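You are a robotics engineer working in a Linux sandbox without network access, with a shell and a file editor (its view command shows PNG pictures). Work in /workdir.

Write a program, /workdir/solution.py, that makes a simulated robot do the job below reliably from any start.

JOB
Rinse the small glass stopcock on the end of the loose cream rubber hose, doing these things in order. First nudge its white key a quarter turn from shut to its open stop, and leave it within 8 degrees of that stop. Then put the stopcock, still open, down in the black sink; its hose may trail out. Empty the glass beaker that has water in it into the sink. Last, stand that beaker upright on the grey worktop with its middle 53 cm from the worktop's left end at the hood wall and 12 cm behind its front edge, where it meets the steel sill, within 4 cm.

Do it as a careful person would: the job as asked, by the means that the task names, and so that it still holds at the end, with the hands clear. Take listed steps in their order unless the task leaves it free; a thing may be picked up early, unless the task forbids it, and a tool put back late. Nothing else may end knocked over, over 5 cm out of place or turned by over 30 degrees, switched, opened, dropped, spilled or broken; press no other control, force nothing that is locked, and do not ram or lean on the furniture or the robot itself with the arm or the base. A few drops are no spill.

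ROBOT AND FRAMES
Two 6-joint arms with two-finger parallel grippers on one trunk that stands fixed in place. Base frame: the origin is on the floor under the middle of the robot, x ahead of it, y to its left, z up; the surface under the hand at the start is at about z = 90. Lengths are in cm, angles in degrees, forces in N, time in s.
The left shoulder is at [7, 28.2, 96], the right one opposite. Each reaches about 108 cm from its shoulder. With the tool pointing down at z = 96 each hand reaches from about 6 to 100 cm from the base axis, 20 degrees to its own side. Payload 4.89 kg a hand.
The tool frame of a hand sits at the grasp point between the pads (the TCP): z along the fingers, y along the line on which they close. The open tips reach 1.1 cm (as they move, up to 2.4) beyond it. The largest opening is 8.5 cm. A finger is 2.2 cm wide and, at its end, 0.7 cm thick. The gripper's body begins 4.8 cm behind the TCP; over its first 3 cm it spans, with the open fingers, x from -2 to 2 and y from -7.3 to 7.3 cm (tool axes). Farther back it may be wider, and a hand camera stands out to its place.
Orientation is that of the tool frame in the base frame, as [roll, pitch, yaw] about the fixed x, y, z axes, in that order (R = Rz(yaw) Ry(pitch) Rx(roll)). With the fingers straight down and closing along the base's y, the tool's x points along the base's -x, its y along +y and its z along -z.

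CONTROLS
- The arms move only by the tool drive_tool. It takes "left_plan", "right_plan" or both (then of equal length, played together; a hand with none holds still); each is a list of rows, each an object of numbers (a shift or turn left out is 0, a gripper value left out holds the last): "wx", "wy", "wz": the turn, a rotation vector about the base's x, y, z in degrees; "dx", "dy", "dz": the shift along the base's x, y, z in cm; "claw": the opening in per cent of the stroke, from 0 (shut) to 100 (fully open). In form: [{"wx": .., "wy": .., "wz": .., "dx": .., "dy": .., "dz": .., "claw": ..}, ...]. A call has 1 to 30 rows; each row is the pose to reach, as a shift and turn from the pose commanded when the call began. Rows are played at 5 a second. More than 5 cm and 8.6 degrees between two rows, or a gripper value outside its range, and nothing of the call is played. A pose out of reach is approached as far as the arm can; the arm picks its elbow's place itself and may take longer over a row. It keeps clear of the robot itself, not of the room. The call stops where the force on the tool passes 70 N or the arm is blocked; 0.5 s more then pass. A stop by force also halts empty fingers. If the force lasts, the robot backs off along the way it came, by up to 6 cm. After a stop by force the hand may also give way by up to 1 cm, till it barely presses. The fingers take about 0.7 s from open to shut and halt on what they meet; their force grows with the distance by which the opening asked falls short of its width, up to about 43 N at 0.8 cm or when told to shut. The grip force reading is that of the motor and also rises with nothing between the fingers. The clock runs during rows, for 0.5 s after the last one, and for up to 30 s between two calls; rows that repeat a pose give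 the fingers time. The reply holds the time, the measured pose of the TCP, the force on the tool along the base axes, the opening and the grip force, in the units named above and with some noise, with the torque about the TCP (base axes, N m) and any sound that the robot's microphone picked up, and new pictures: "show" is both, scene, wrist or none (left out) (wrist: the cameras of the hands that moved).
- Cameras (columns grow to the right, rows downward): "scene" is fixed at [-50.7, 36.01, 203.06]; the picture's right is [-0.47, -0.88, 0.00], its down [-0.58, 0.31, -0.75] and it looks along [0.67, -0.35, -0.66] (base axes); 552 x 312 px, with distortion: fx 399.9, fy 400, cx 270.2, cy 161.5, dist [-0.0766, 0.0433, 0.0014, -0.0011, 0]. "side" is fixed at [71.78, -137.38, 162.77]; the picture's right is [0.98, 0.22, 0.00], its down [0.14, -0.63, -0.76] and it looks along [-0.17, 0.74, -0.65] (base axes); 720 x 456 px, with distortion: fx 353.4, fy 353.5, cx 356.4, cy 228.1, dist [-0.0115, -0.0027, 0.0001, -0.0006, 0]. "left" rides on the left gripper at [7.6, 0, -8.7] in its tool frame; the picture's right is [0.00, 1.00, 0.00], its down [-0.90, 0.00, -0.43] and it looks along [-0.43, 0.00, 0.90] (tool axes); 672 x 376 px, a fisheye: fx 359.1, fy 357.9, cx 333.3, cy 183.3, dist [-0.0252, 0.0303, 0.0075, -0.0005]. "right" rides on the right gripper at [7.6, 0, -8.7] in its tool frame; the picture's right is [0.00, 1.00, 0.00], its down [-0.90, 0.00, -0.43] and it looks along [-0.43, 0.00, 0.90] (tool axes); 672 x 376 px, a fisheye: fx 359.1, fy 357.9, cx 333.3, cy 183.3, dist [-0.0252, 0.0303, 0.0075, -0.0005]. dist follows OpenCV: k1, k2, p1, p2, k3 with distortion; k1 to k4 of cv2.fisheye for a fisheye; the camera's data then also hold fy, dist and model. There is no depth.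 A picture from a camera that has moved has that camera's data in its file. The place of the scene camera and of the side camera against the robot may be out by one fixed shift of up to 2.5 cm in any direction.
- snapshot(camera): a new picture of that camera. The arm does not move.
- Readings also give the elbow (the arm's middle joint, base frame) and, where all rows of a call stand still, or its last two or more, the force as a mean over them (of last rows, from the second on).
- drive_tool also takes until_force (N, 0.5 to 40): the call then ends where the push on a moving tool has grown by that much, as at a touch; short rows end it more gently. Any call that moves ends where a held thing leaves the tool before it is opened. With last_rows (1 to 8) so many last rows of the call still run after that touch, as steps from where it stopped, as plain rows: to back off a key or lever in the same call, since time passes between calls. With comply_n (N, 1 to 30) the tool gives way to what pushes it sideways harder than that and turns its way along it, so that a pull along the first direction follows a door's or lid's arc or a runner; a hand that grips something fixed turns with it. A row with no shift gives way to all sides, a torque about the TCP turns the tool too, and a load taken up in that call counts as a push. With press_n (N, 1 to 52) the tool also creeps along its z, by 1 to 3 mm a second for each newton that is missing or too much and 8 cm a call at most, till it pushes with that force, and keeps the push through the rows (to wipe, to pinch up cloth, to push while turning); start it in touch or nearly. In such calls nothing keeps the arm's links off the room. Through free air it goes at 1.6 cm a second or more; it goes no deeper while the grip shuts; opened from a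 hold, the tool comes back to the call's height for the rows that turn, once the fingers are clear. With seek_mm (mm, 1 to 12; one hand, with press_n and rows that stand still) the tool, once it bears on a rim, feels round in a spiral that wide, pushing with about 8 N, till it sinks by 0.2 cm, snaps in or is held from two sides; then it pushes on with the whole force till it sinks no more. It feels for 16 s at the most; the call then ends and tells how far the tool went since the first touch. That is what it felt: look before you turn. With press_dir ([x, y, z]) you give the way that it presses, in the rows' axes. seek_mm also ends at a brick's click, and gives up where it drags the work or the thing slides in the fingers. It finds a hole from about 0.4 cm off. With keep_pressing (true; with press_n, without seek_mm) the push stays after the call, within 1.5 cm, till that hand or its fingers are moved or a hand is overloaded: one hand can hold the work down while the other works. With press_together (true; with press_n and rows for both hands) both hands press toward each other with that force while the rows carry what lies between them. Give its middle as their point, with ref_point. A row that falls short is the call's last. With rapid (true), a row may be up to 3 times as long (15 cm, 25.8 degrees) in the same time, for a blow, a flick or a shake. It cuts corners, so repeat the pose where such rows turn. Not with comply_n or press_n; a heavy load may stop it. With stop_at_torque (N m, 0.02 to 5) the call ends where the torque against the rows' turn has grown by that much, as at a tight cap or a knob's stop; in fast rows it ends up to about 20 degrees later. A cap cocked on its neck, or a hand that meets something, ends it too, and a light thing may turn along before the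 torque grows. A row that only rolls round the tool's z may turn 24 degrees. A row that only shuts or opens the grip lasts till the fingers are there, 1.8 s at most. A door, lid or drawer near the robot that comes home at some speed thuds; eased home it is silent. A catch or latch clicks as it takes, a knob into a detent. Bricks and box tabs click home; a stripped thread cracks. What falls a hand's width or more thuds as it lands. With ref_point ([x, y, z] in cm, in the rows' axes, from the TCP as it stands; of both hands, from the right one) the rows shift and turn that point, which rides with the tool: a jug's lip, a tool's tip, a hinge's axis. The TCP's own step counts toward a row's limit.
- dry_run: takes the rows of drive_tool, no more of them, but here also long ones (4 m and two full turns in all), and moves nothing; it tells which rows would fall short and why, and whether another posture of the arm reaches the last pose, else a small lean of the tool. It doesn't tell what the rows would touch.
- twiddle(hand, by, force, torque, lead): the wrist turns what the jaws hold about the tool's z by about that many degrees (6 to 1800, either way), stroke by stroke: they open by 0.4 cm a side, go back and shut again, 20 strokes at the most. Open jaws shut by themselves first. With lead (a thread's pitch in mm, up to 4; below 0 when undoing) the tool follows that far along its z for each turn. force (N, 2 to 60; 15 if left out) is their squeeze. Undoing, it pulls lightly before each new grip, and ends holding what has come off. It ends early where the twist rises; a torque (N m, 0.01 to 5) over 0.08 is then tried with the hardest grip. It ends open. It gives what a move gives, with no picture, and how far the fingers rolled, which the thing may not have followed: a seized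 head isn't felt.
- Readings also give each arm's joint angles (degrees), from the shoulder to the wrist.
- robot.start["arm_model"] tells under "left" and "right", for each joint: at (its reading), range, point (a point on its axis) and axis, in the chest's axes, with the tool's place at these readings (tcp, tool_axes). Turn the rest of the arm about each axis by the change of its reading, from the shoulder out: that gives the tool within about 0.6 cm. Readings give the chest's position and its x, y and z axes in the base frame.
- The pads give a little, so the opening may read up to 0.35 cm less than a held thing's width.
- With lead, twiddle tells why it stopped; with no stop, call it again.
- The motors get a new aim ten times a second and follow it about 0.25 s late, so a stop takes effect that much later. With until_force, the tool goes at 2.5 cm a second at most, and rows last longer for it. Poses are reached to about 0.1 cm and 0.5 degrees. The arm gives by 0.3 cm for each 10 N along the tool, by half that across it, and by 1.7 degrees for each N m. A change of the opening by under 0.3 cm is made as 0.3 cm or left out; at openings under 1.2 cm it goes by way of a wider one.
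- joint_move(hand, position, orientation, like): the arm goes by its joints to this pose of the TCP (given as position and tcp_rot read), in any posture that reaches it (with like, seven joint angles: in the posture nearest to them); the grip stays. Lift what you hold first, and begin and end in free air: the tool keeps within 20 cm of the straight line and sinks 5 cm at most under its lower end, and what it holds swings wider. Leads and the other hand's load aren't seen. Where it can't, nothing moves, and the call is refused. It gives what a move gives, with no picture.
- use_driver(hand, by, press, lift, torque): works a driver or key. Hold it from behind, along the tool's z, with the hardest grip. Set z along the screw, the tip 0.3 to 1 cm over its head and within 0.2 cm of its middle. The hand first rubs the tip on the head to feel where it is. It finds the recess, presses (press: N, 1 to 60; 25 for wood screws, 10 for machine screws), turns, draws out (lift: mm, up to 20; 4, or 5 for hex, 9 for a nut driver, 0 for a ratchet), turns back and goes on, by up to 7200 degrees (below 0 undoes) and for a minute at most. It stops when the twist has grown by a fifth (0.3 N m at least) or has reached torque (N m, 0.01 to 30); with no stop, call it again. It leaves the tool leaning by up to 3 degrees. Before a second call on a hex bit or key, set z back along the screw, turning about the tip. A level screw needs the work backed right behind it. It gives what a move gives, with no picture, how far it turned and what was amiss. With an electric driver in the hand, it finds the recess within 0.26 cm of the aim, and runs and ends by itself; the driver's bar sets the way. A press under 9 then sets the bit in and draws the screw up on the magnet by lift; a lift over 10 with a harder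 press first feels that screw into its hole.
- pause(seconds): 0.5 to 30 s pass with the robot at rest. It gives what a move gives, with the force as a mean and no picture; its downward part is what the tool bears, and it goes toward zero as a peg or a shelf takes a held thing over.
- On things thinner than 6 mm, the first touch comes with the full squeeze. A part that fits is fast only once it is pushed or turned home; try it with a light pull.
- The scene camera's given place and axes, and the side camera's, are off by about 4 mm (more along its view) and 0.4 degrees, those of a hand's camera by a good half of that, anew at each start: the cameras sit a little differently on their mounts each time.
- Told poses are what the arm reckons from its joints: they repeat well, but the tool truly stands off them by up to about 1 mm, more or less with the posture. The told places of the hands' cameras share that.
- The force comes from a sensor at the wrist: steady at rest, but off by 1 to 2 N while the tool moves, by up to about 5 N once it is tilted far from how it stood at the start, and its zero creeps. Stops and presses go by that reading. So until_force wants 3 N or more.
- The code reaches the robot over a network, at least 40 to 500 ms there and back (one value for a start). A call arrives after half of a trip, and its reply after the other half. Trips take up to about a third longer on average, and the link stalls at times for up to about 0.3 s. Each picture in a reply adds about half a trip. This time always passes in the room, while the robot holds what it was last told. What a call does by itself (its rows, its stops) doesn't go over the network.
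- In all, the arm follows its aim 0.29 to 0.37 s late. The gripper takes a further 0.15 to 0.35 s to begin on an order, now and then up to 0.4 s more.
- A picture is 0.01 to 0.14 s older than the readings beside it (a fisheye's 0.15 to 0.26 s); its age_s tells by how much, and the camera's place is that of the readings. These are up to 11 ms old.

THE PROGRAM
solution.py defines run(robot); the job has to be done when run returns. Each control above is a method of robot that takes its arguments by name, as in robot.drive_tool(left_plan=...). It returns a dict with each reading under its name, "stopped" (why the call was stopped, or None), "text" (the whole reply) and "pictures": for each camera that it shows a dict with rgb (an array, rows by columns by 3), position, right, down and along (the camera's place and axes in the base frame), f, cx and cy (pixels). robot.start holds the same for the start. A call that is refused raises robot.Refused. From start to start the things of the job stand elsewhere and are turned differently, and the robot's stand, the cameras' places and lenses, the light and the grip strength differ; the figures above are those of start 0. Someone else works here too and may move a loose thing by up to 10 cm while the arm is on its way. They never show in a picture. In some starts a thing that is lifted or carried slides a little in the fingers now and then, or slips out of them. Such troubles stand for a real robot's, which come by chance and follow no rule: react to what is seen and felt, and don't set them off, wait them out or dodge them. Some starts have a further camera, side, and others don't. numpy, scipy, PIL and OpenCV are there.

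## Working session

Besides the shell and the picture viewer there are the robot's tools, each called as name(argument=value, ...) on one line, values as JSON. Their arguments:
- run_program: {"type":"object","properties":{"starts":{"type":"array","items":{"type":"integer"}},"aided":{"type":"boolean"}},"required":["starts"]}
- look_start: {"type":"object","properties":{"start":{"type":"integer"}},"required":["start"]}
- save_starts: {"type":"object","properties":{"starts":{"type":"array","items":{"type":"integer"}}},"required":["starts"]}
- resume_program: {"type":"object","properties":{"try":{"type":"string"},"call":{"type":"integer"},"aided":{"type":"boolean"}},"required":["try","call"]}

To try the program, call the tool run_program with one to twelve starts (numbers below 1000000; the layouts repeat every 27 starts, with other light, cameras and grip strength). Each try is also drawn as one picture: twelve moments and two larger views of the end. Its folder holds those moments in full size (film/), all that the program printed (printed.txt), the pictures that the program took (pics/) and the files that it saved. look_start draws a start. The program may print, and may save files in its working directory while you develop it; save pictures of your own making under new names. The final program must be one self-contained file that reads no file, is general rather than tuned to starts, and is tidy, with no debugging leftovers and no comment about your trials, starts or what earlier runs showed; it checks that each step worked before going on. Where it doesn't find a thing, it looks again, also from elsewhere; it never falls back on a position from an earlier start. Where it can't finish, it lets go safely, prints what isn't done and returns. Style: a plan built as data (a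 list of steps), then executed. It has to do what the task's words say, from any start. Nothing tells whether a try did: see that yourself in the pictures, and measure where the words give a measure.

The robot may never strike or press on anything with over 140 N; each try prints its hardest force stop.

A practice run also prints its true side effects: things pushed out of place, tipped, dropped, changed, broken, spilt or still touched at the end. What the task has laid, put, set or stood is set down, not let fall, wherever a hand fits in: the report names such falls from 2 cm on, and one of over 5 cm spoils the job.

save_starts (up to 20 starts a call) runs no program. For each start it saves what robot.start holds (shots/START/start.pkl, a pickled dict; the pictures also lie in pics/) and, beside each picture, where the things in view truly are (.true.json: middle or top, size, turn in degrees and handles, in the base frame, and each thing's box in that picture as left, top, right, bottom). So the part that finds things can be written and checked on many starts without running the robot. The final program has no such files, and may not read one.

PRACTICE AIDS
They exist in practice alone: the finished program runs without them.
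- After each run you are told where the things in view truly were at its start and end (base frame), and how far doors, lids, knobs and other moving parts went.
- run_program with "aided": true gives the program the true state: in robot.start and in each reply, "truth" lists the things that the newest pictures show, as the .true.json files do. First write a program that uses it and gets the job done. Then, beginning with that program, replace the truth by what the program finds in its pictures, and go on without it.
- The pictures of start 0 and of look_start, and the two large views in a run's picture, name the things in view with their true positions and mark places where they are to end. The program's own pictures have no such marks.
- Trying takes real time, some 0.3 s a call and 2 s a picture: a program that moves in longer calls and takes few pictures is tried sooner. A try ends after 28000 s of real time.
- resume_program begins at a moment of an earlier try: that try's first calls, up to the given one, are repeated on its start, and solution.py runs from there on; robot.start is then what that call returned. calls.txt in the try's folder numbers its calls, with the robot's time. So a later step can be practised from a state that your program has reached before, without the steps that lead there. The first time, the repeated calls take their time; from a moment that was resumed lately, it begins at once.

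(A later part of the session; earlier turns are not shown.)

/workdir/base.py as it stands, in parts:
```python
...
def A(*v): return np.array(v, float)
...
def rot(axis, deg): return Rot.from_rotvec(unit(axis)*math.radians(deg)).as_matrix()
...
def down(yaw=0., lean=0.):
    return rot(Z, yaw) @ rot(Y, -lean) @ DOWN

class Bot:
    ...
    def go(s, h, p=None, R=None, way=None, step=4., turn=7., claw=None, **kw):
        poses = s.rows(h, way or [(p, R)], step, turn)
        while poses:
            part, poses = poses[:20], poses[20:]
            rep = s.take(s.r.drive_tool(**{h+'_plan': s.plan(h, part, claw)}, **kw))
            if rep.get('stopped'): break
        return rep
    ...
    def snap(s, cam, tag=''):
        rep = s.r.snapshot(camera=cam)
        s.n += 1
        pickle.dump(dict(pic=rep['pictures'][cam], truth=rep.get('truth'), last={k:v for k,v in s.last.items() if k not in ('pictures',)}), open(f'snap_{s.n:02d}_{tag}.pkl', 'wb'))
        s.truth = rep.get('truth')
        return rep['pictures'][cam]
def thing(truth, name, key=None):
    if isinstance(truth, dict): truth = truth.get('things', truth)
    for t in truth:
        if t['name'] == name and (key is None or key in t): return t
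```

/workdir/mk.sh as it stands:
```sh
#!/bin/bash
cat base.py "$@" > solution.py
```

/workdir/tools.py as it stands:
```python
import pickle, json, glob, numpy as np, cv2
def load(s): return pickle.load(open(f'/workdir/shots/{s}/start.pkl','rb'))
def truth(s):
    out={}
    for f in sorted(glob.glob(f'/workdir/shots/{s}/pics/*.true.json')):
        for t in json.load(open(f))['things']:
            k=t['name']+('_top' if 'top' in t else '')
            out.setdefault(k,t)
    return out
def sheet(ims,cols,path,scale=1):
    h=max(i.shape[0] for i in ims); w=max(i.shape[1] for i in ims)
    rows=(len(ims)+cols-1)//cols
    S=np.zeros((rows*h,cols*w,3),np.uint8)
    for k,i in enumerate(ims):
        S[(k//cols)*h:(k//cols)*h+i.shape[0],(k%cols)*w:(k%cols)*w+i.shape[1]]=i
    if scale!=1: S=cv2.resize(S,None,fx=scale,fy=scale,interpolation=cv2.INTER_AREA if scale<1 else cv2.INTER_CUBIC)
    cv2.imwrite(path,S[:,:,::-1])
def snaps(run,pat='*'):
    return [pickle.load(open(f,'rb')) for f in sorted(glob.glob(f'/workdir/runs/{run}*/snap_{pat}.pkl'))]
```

View /workdir/v/a.png

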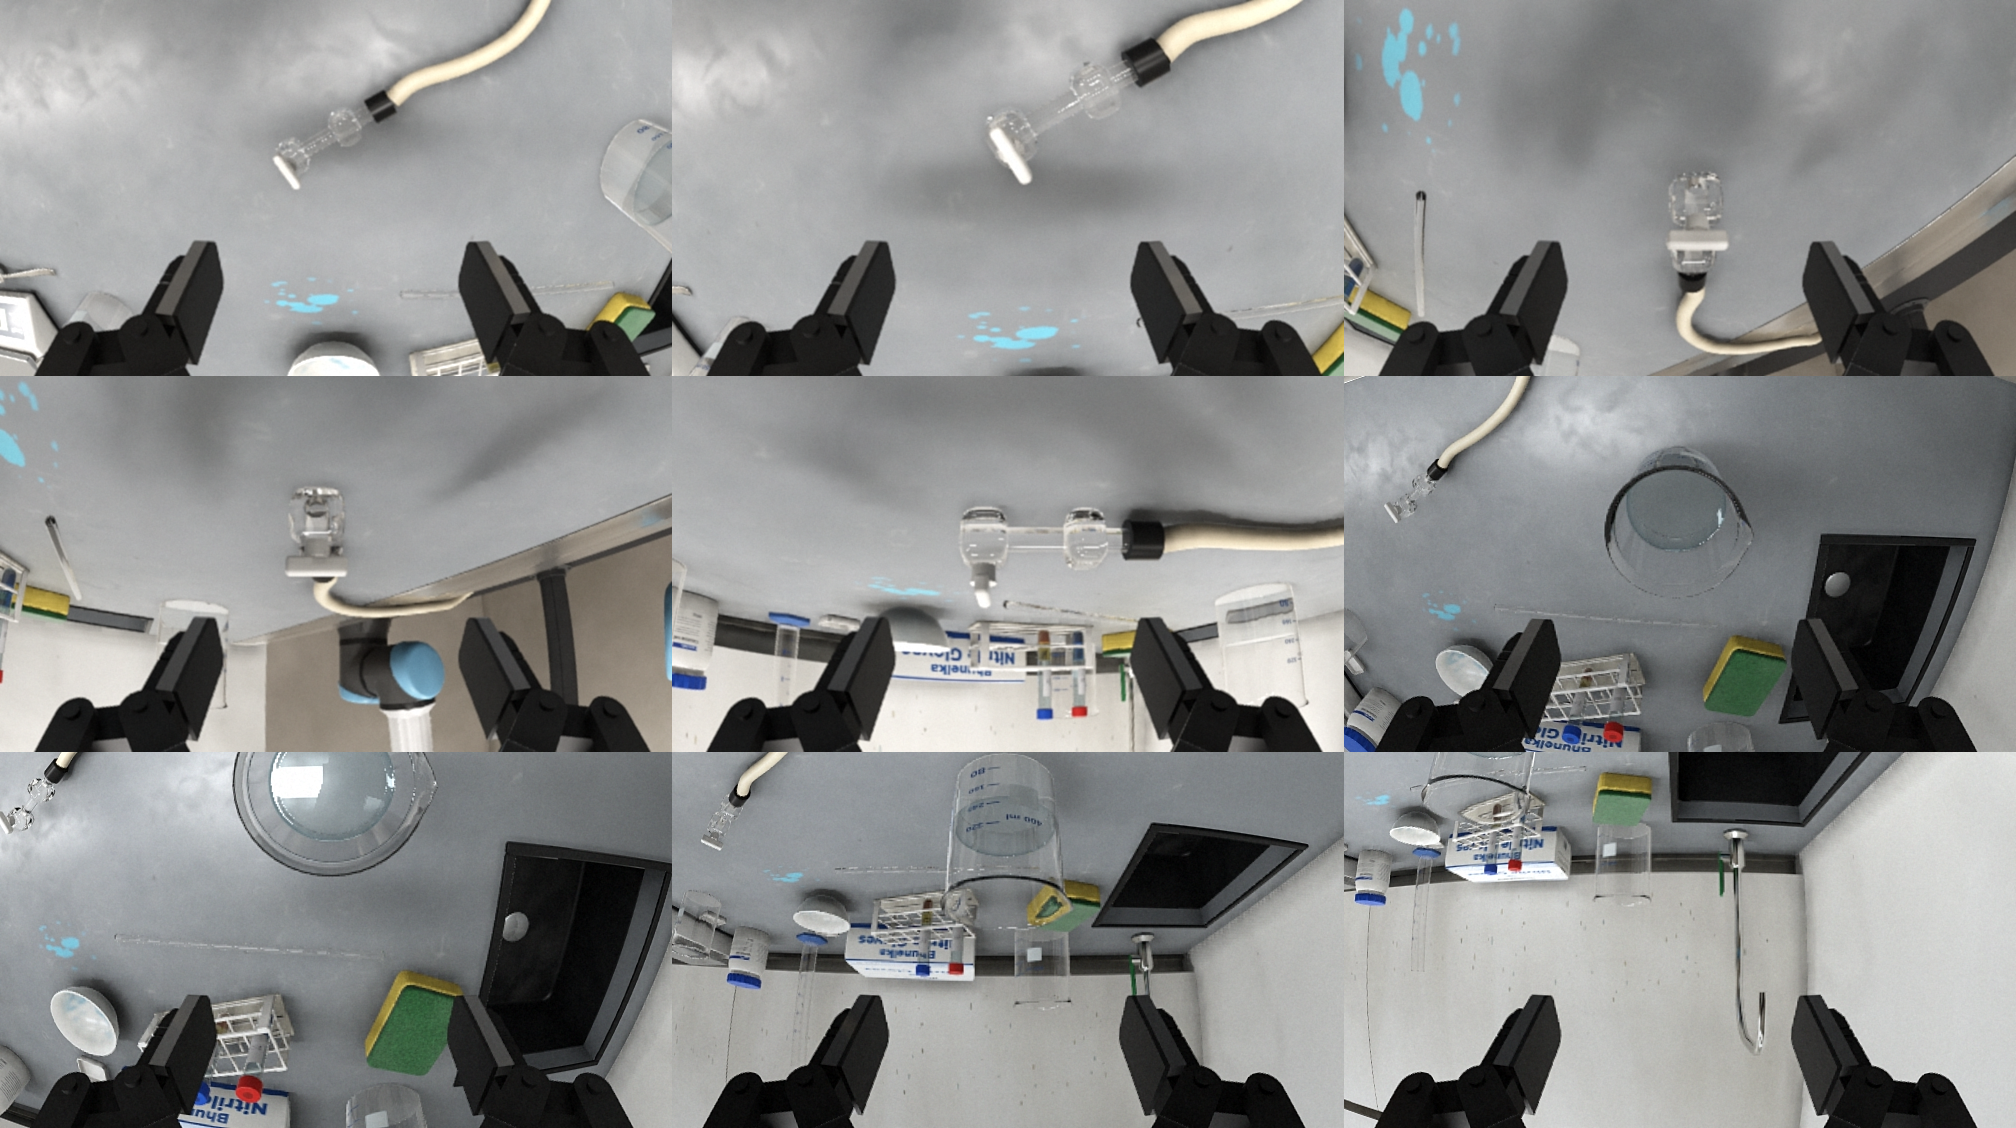

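```bash
cd /workdir; cat >> base.py <<'EOF'

def project(pic, P):
    d = np.asarray(P, float) - pic['position']
    x, y, z = d @ pic['right'], d @ pic['down'], d @ pic['along']
    k = pic['dist']
    if pic['model'] == 'fisheye':
        r = np.hypot(x, y) + 1e-9
        t = np.arctan2(r, z); t2 = t*t
        g = t*(1+t2*(k[0]+t2*(k[1]+t2*(k[2]+t2*k[3]))))/r
        u, v = x*g, y*g
    else:
        a, b = x/z, y/z; r2 = a*a+b*b
        g = 1+r2*(k[0]+r2*(k[1]+r2*k[4]))
        u = a*g+2*k[2]*a*b+k[3]*(r2+2*a*a); v = b*g+k[2]*(r2+2*b*b)+2*k[3]*a*b
    return np.stack([pic['cx']+pic['f']*u, pic['cy']+pic['fy']*v], -1)
def ray(pic, uv):
    uv = np.asarray(uv, float); k = pic['dist']
    u, v = (uv[..., 0]-pic['cx'])/pic['f'], (uv[..., 1]-pic['cy'])/pic['fy']
    if pic['model'] == 'fisheye':
        r = np.hypot(u, v)+1e-9; t = r.copy()
        for _ in range(8):
            t2 = t*t; t = r/(1+t2*(k[0]+t2*(k[1]+t2*(k[2]+t2*k[3]))))
        x, y, z = u/r*np.sin(t), v/r*np.sin(t), np.cos(t)
    else:
        x, y = u, v
        for _ in range(10):
            r2 = x*x+y*y; g = 1+r2*(k[0]+r2*(k[1]+r2*k[4]))
            x, y = (u-2*k[2]*x*y-k[3]*(r2+2*x*x))/g, (v-k[2]*(r2+2*y*y)-2*k[3]*x*y)/g
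        z = np.ones_like(x)
    d = x[..., None]*pic['right']+y[..., None]*pic['down']+z[..., None]*pic['along']
    return d/np.linalg.norm(d, axis=-1, keepdims=True)
def hit(pic, uv, z):
    d = ray(pic, uv)
    return pic['position']+d*((z-pic['position'][2])/d[..., 2])[..., None]
def plane_view(pic, o, ex, ey, w, h, res):
    """picture resampled on the plane through o; columns along ex, rows along ey"""
    u = (np.arange(int(w/res))+.5)*res-w/2; v = (np.arange(int(h/res))+.5)*res-h/2
    P = np.asarray(o, float)+u[None, :, None]*np.asarray(ex, float)+v[:, None, None]*np.asarray(ey, float)
    m = project(pic, P).astype(np.float32)
    return cv2.remap(pic['rgb'], m[..., 0], m[..., 1], cv2.INTER_CUBIC)
EOF
cat >> tools.py <<'EOF'
def grid(im,res,step=1,col=(255,0,0)):
    im=im.copy(); h,w=im.shape[:2]; o=im.copy()
    for i in np.arange(-200,200,step):
        x=int(round(w/2+i/res-.5)); y=int(round(h/2+i/res-.5))
        c=(0,200,0) if i==0 else col
        if 0<=x<w: cv2.line(o,(x,0),(x,h),c,1); cv2.putText(im,'%g'%i,(x+1,10),0,.35,(255,255,0),1);cv2.putText(o,'%g'%i,(x+1,10),0,.35,(255,255,0),1)
        if 0<=y<h: cv2.line(o,(0,y),(w,y),c,1); cv2.putText(im,'%g'%i,(0,y-1),0,.35,(255,255,0),1);cv2.putText(o,'%g'%i,(0,y-1),0,.35,(255,255,0),1)
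    return cv2.addWeighted(im,.7,o,.3,0)
EOF
python3 -c "
from tools import *; from base import *
S=snaps('003')
key=A(49.9,-15.8,90); a=A(math.cos(math.radians(121)),math.sin(math.radians(121)),0); n=np.cross(Z,a)
r=.015
ims=[grid(plane_view(S[4]['pic'],key+3*a+2*Z,a,-Z,12,6,r),r), grid(plane_view(S[3]['pic'],key+2*Z,n,-Z,12,6,r),r),
 grid(plane_view(S[1]['pic'],key+3*a+1.1*Z,a,-n,12,6,r),r),grid(plane_view(S[1]['pic'],key+3.6*Z,a,-n,12,6,r),r)]
sheet(ims,2,'v/a.png',1)
for s in S[:5]: print(s['pic']['position'])
r=.03
b=A(50,13,90)
ims=[grid(plane_view(S[5]['pic'],b+11.1*Z,Y,X,14,14,r),r),grid(plane_view(S[5]['pic'],b,Y,X,14,14,r),r),grid(plane_view(S[6]['pic'],b+11.1*Z,Y,X,14,14,r),r),grid(plane_view(S[7]['pic'],b+6*Z,Y,-Z,14,14,r),r)]
sheet(ims,4,'v/b.png',1)
"
```

```text
[ 41.64 -12.84 112.77]
[ 45.39 -15.74 105.75]
[ 56.25 -25.45 101.68]
[ 55.94 -27.69  97.9 ]
[ 38.06 -21.65  96.97]
```

View /workdir/v/a.png

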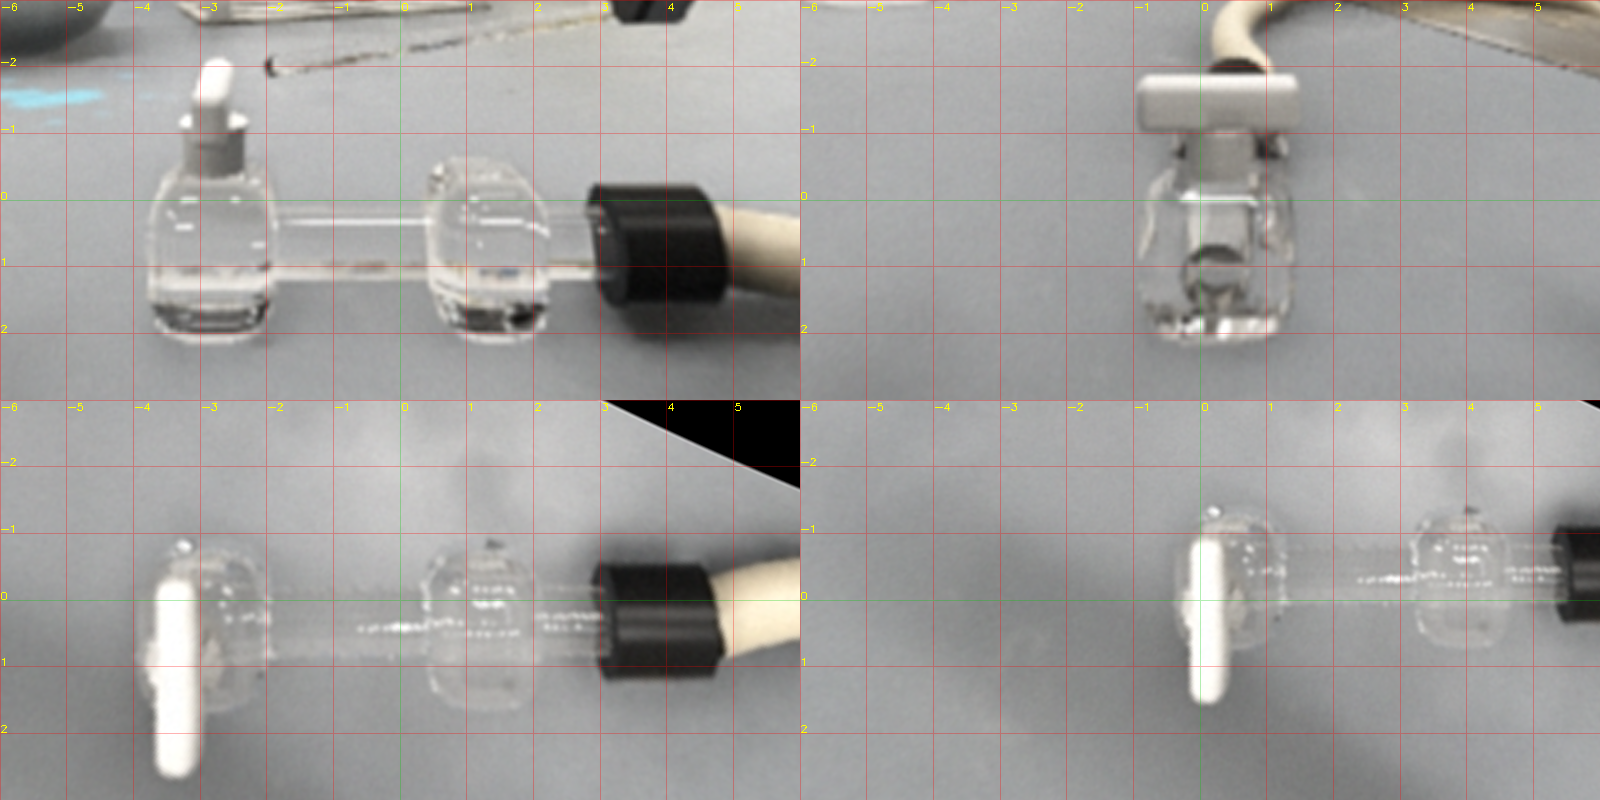

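View /workdir/v/b.png

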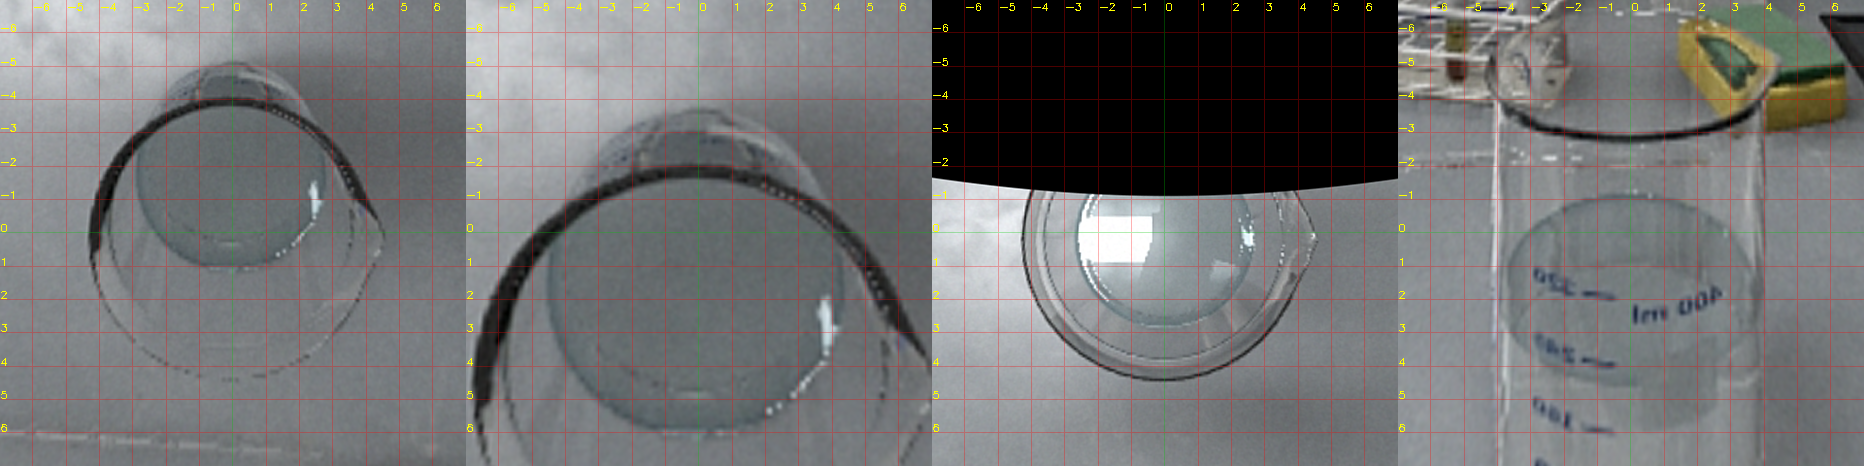

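```bash
cd /workdir; cat > e2.py <<'EOF'
def rep(b, h, tag=''):
    tr=b.last['truth']; k=thing(tr,'stopcock key'); s=thing(tr,'glass stopcock')
    print(tag, 't',b.last['time_s'],'pos',b.last[h+'_position'],'F',b.last[h+'_wrist_force'], k and (k['pivot'],k['now']), s and (s['centre'],s['yaw'],s['tilt']))
def run(robot):
    b = Bot(robot)
    tr = robot.start['truth']
    key = A(*thing(tr,'stopcock key')['pivot']); sc = thing(tr,'glass stopcock'); c=A(*sc['centre'])
    sk=A(*thing(tr,'cup sink','top')['top'])
    h='right'; yaw=sc['yaw']-180
    a=rot(Z,yaw)@X; n=np.cross(Z,a)
    def pose(t,z=95.3):
        Q=rot(Z,t)
        return A(key[0],key[1],z)+Q@(n*1.25-a*(-1.1-.25-.0)), down(yaw+t)
    p,R=pose(0); p=p+a*.5
    b.go(h,p+Z*5,R,claw=0); b.go(h,p,R,step=1); b.snap(h,'n0'); rep(b,h)
    for t in range(0,121,15):
        b.go(h,*pose(t),turn=3,step=.2); rep(b,h,t)
        if t in (45,90): b.snap(h,'n%d'%t)
    b.go(h,b.pose(h)[0]+Z*6); b.snap(h,'after'); rep(b,h)
    h='left'
    b.go(h,A(sk[0]-8,sk[1]-9,106),down(0)); b.snap(h,'sink')
    b.go('right',A(50,-15,115),down(90),claw=25)
    b.go(h,A(50,15,125),down(-90,0))
    b.go(h,A(50,10,122),down(-90,65)); b.snap(h,'grip1')
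    b.go('right',A(50,-15,115),down(0),claw=25); b.snap(h,'grip2')
    b.go('right',A(50,-15,115),down(90),claw=100); b.snap(h,'grip3')
EOF
./mk.sh e2.py
```

```text
(no output)
```

run_program(starts=[20], aided=true)

```text
start 20: the program ran to its end; ended at 42 s after 26 calls; force stops 0; side effects: none; picture: runs/004_start20/film.png
truly, at the start (base frame, cm): stopcock key middle [49.9, -15.8, 93.0], turned to 0.0 degrees (shut 0.0, open 90.0); glass stopcock middle [48.1, -12.9, 91.1], turned 121.0 degrees; cup sink top [68.0, 38.0, 75.7], turned -90.0 degrees; tall beaker middle [50.0, 13.0, 95.6], turned -90.0 degrees; cup sink middle [68.0, 38.0, 80.7], turned -90.0 degrees; hood worktop front top [47.5, -50.0, 90.0], turned -90.0 degrees; tube cap middle [70.7, 2.8, 100.3], turned -90.0 degrees; tube cap middle [69.7, 7.1, 100.3], turned -90.0 degrees; assay tube middle [70.7, 2.8, 95.5], turned -90.0 degrees; stirring rod middle [63.3, 5.0, 90.3], turned -94.0 degrees; assay tube middle [69.7, 7.1, 95.5], turned -90.0 degrees; spare hose middle [29.4, -2.6, 87.1]; evaporating basin middle [71.0, -13.0, 91.8], turned -90.0 degrees; small rack middle [72.0, 2.0, 92.6], turned -77.0 degrees; hood light switch middle [25.2, 58.0, 130.1], turned to 11.0 degrees (shut -11.0, open 11.0); hood fan switch middle [25.2, 58.0, 115.1], turned to 11.0 degrees (shut -11.0, open 11.0)
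truly, at the end (base frame, cm): stopcock key middle [48.4, -15.9, 93.0], turned to 0.1 degrees (shut 0.0, open 90.0); glass stopcock middle [47.0, -12.8, 91.1], turned 115.0 degrees; tall beaker middle [50.0, 13.0, 95.6], turned -90.0 degrees; cup sink middle [68.0, 38.0, 80.7], turned -90.0 degrees; hood worktop front top [47.5, -50.0, 90.0], turned -90.0 degrees; tube cap middle [69.7, 7.1, 100.3], turned -90.0 degrees; tube cap middle [70.7, 2.8, 100.3], turned -90.0 degrees; evaporating basin middle [71.0, -13.0, 91.8], turned -90.0 degrees; assay tube middle [69.7, 7.1, 95.5], turned -90.0 degrees; assay tube middle [70.7, 2.8, 95.5], turned -90.0 degrees; stirring rod middle [63.3, 5.0, 90.3], turned -94.0 degrees; medium beaker middle [68.0, -37.0, 94.8], turned -62.0 degrees; small rack middle [72.0, 2.0, 92.6], turned -77.0 degrees; spare hose middle [29.3, -2.6, 87.1]; sponge middle [71.0, 20.5, 91.6]; weighing boat middle [82.0, -18.5, 90.5], turned -105.0 degrees
truly, parts that move: stopcock key turns from 0 (shut) to 90 (open) degrees: 0 at the start, 0 to 0.1 on the way, 0.1 at the end; hood light switch turns from -11 (shut) to 11 (open) degrees: 11 at the start, 11 to 11 on the way, 11 at the end; hood fan switch turns from -11 (shut) to 11 (open) degrees: 11 at the start, 11 to 11 on the way, 11 at the end; water tap lever turns from 0 (shut) to 80 (open) degrees: 0 at the start, 0 to 0 on the way, 0 at the end
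 t 4.6 pos [51.92, -16.78, 95.37] F [0.2, 0.2, 0.4] ([49.9, -15.8, 92.2], 0.0) ([48.1, -12.9, 91.1], 121.0, 0)
0 t 6.3 pos [51.71, -16.32, 95.28] F [0.2, 0.4, 0.3] ([49.9, -15.8, 92.2], 0.0) ([48.1, -12.9, 91.1], 122.0, 0)
15 t 8.4 pos [51.68, -15.87, 95.31] F [0.0, -0.9, 0.3] ([49.6, -15.5, 92.2], 0.0) ([47.9, -12.6, 91.1], 121.0, 0)
30 t 10.2 pos [51.75, -15.37, 95.26] F [-0.2, -0.6, -0.2] ([49.4, -15.4, 92.2], 0.0) ([47.8, -12.5, 91.1], 120.0, 0)
45 t 12.3 pos [51.52, -14.91, 95.28] F [-0.3, -0.2, 0.2] ([49.1, -15.4, 92.2], 0.1) ([47.5, -12.4, 91.1], 119.0, 0)
60 t 14.4 pos [51.18, -14.48, 95.37] F [-0.2, 0.1, 0.6] ([48.9, -15.4, 92.2], 0.1) ([47.4, -12.4, 91.1], 117.0, 0)
75 t 16.4 pos [50.91, -14.26, 95.29] F [0.3, -0.2, 0.1] ([48.8, -15.4, 92.2], 0.1) ([47.3, -12.4, 91.1], 117.0, 0)
90 t 18.3 pos [50.34, -14.0, 95.33] F [-0.3, 0.3, -0.2] ([48.6, -15.6, 92.2], 0.1) ([47.2, -12.5, 91.1], 116.0, 0)
105 t 20.6 pos [49.96, -13.98, 95.22] F [0.0, 0.0, 0.3] ([48.5, -15.7, 92.2], 0.1) ([47.1, -12.7, 91.1], 115.0, 0)
120 t 22.6 pos [49.48, -14.03, 95.32] F [-0.4, -0.5, 0.0] ([48.4, -15.9, 92.2], 0.1) ([47.0, -12.8, 91.1], 115.0, 0)
 t 23.9 pos [49.45, -14.03, 101.3] F [-0.3, 0.3, 0.2] ([48.4, -15.9, 92.2], 0.1) ([47.0, -12.8, 91.1], 115.0, 0)
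```

```bash
cd /workdir; python3 -c "
from tools import *; from base import *
S=snaps('004')
print([s['pic']['position'] for s in S])
sheet([S[i]['pic']['rgb'] for i in (0,1,4,5,6,7)],3,'v/a.png',1)
"
```

```text
[array([ 48.18, -10.19, 104.12]), array([ 44.3 , -13.06, 104.09]), array([ 43.95, -17.88, 104.08]), array([ 45.91, -20.65, 110.07]), array([ 52.38,  29.03, 114.71]), array([ 49.95,  21.06, 118.74]), array([ 49.94,  21.07, 118.74]), array([ 49.94,  21.07, 118.74])]
```

View /workdir/v/a.png

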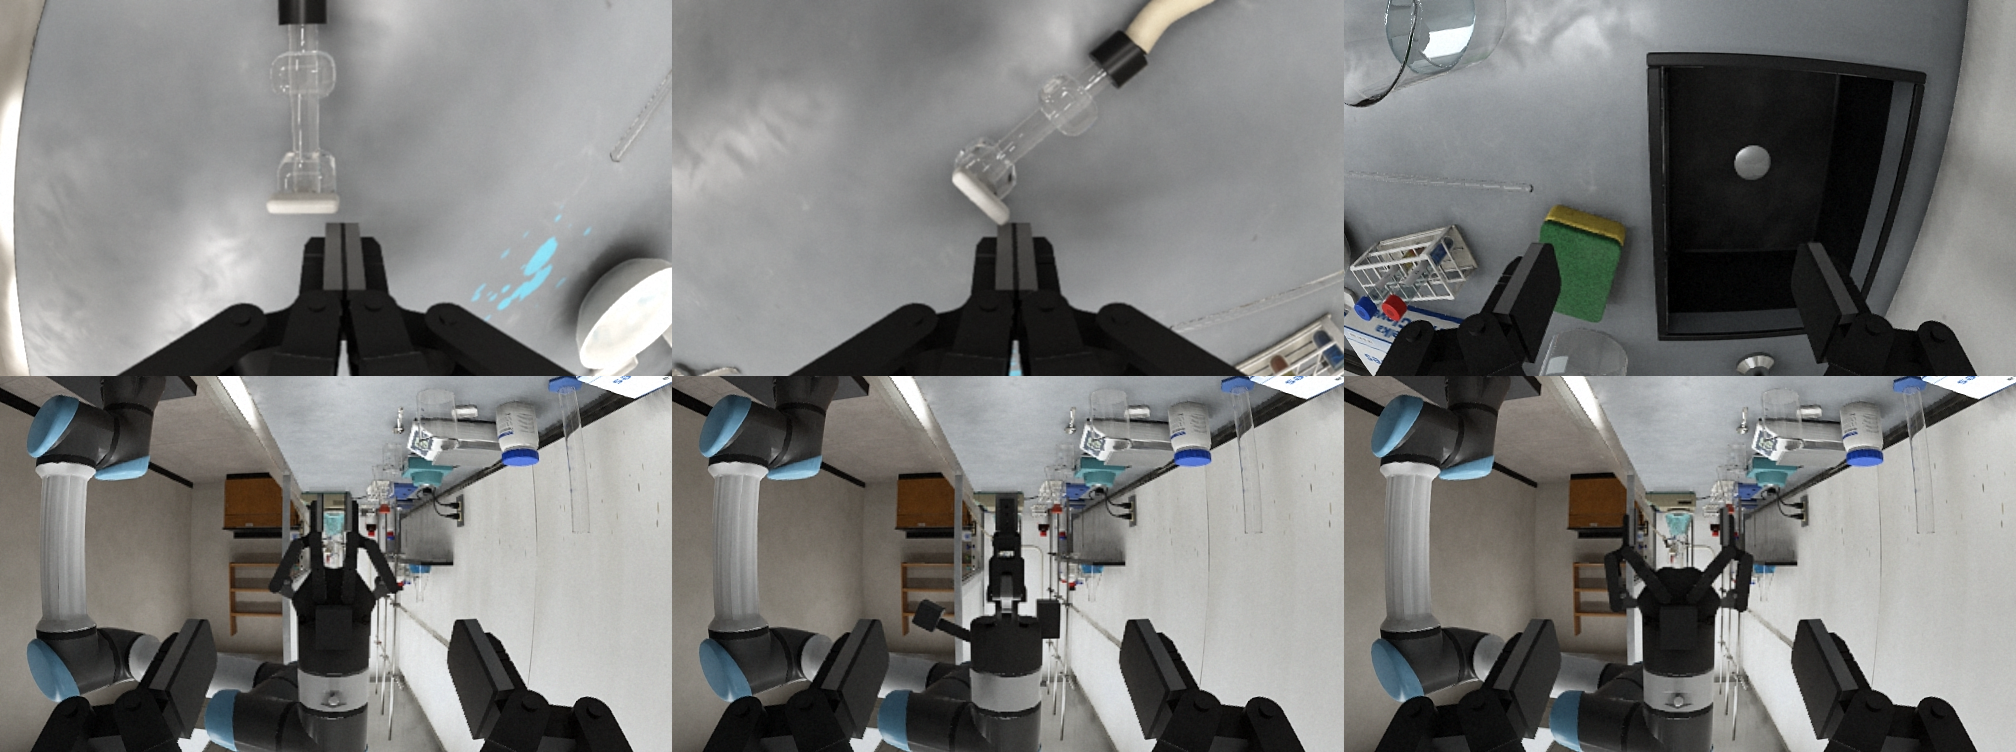

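```bash
cd /workdir; python3 -c "
from tools import *; from base import *
S=snaps('004'); S3=snaps('003')
r=.05
def br(i,g=.6): return (255*(i/255.)**g).astype(np.uint8)
ims=[grid(br(plane_view(S[i]['pic'],A(50,-15,125),X,-Z,28,28,r)),r,2) for i in (5,6,7)]
r=.06
ims+=[grid(br(plane_view(S[4]['pic'],A(68,38,90),Y,X,33,33,r)),r,2),grid(br(plane_view(S[4]['pic'],A(68,38,75.7),Y,X,33,33,r)),r,2)]
r=.1
ims+=[grid(br(plane_view(load(20)['pictures']['side'],A(68,38,110),X,-Z,56,56,r),1),r,5)]
sheet(ims,3,'v/a.png',1)
p=load(0)['pictures']['scene']
for uv in [(0,30),(100,15),(200,1),(0,20),(100,5)]:
    d=ray(p,A(*uv)); print([ (p['position']+d*(x-p['position'][0])/d[0]).round(1) for x in (25,30)])
"
```

```text
[array([ 25. ,  46.2, 177.4]), array([ 30. ,  46.8, 175.7])]
[array([ 25. ,  30.3, 176.8]), array([ 30. ,  29.9, 175. ])]
[array([ 25. ,  11.5, 176. ]), array([ 30. ,   9.9, 174.2])]
[array([ 25. ,  45.6, 178.9]), array([ 30. ,  46.2, 177.3])]
[array([ 25. ,  29.8, 178.5]), array([ 30. ,  29.4, 176.8])]
```

View /workdir/v/a.png

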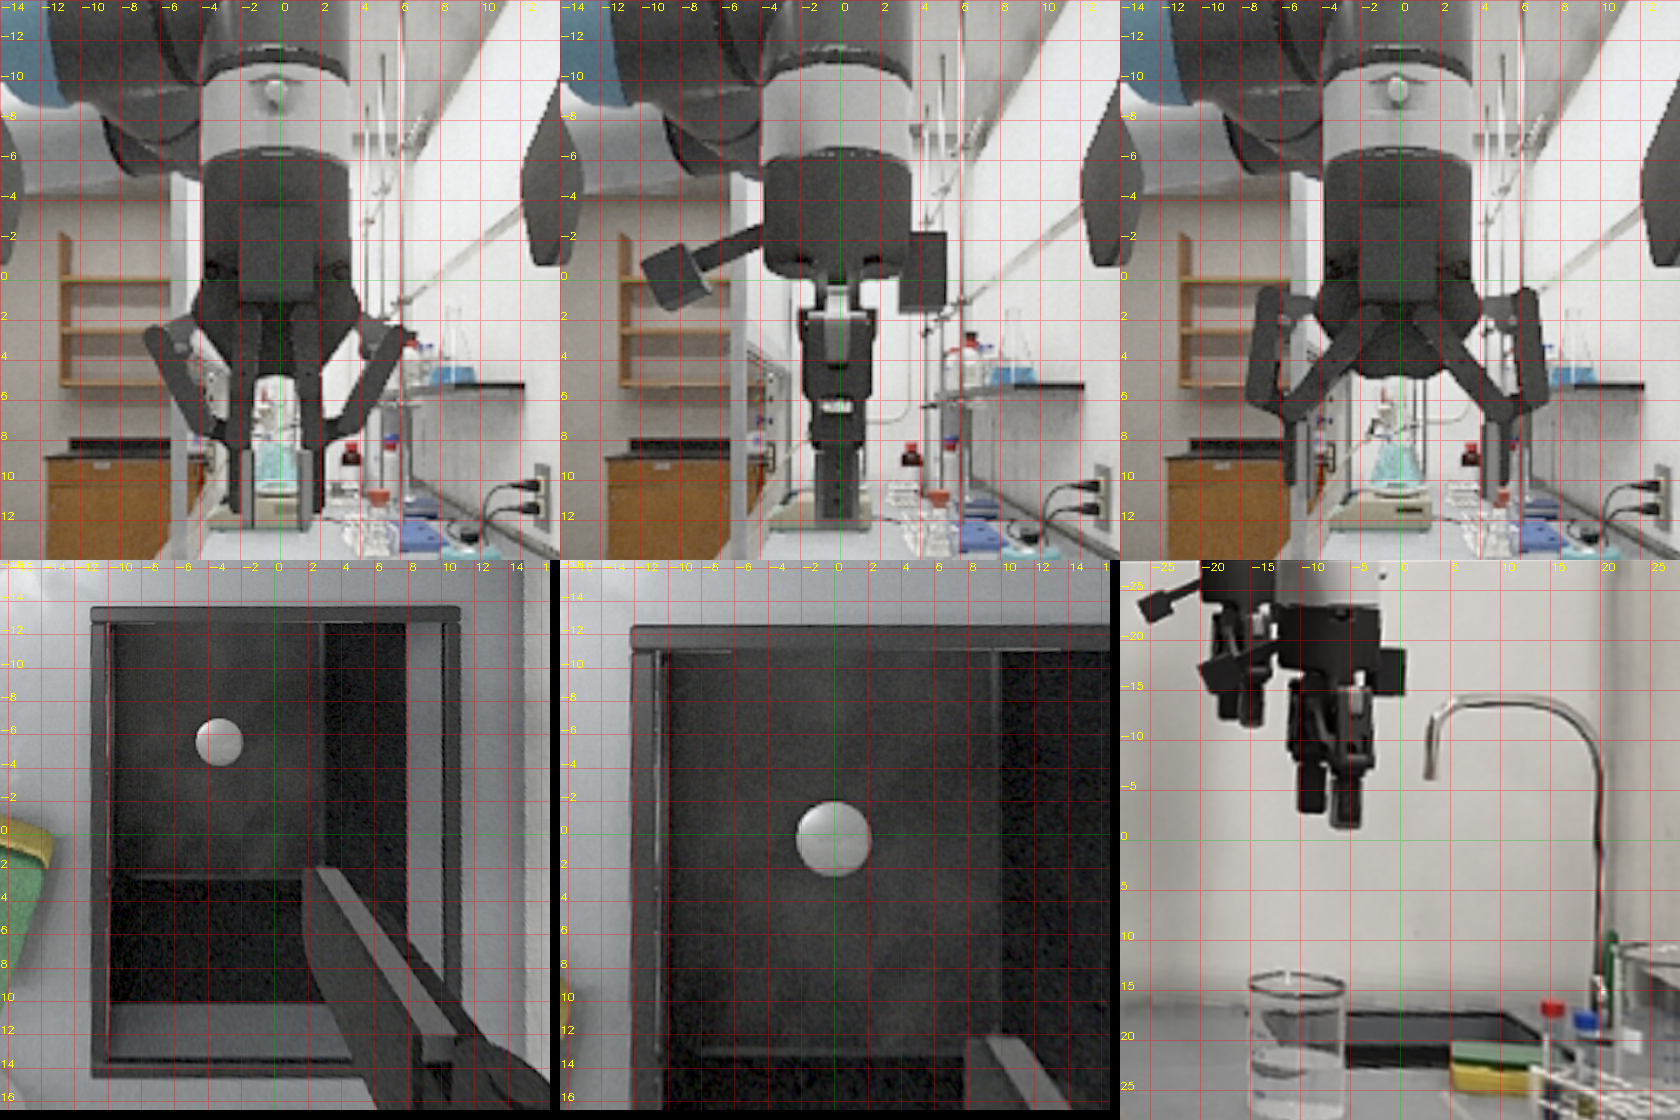

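```bash
cd /workdir
python3 -c "
from tools import *; from base import *
def tri(obs):
    M=np.zeros((3,3)); b=np.zeros(3)
    for p,uv in obs:
        d=ray(p,A(*uv)); Q=np.eye(3)-np.outer(d,d); M+=Q; b+=Q@p['position']
    return np.linalg.solve(M,b)
s=load(0); S=snaps('003'); S20=load(20)
sheet([cv2.resize(S[8]['pic']['rgb'][0:376,380:560],None,fx=2,fy=2),cv2.resize(S[7]['pic']['rgb'][100:376,380:560],None,fx=2,fy=2),cv2.resize(S20['pictures']['side']['rgb'][0:200,160:520],None,fx=3,fy=3)[:,:1080]],3,'v/a.png')
p=S[8]['pic']
for uv in [(391,84),(417,242),(413,299),(398,280),(377,140),(377,105)]:
    d=ray(p,A(*uv)); print(uv,(p['position']+d*(38-p['position'][1])/d[1]).round(1), hit(p,A(*uv),90).round(1))
p=s['pictures']['scene']
for uv in [(321,300),(330,200),(337,175),(277,160),(365,150),(330,133)]:
    d=ray(p,A(*uv)); print(uv,(p['position']+d*(0-p['position'][1])/d[1]).round(1))
p=S[8]['pic']
for uv in [(300,103),(450,118),(200,105)]: print(hit(p,A(*uv),90).round(1))
"
```

```text
(391, 84) [87.7 38.  90.7] [89.5 38.3 90. ]
(417, 242) [ 71.1  38.  116.6] [-221.7  -31.1   90. ]
(413, 299) [ 72.6  38.  124.1] [-59.4   7.9  90. ]
(398, 280) [ 83.7  38.  123.7] [-85.4   7.2  90. ]
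(377, 140) [110.   38.   96.4] [141.7  41.9  90. ]
(377, 105) [108.4  38.   88.3] [102.9  37.3  90. ]
(321, 300) [-10.2   0.  110.2]
(330, 200) [ -8.    0.  145.1]
(337, 175) [ -8.9   0.  152.7]
(277, 160) [ 13.9   0.  138.8]
(365, 150) [-14.7   0.  162.9]
(330, 133) [ -5.4   0.  160. ]
[101.5  20.8  90. ]
[112.   56.9  90. ]
[100.2  -1.2  90. ]
```

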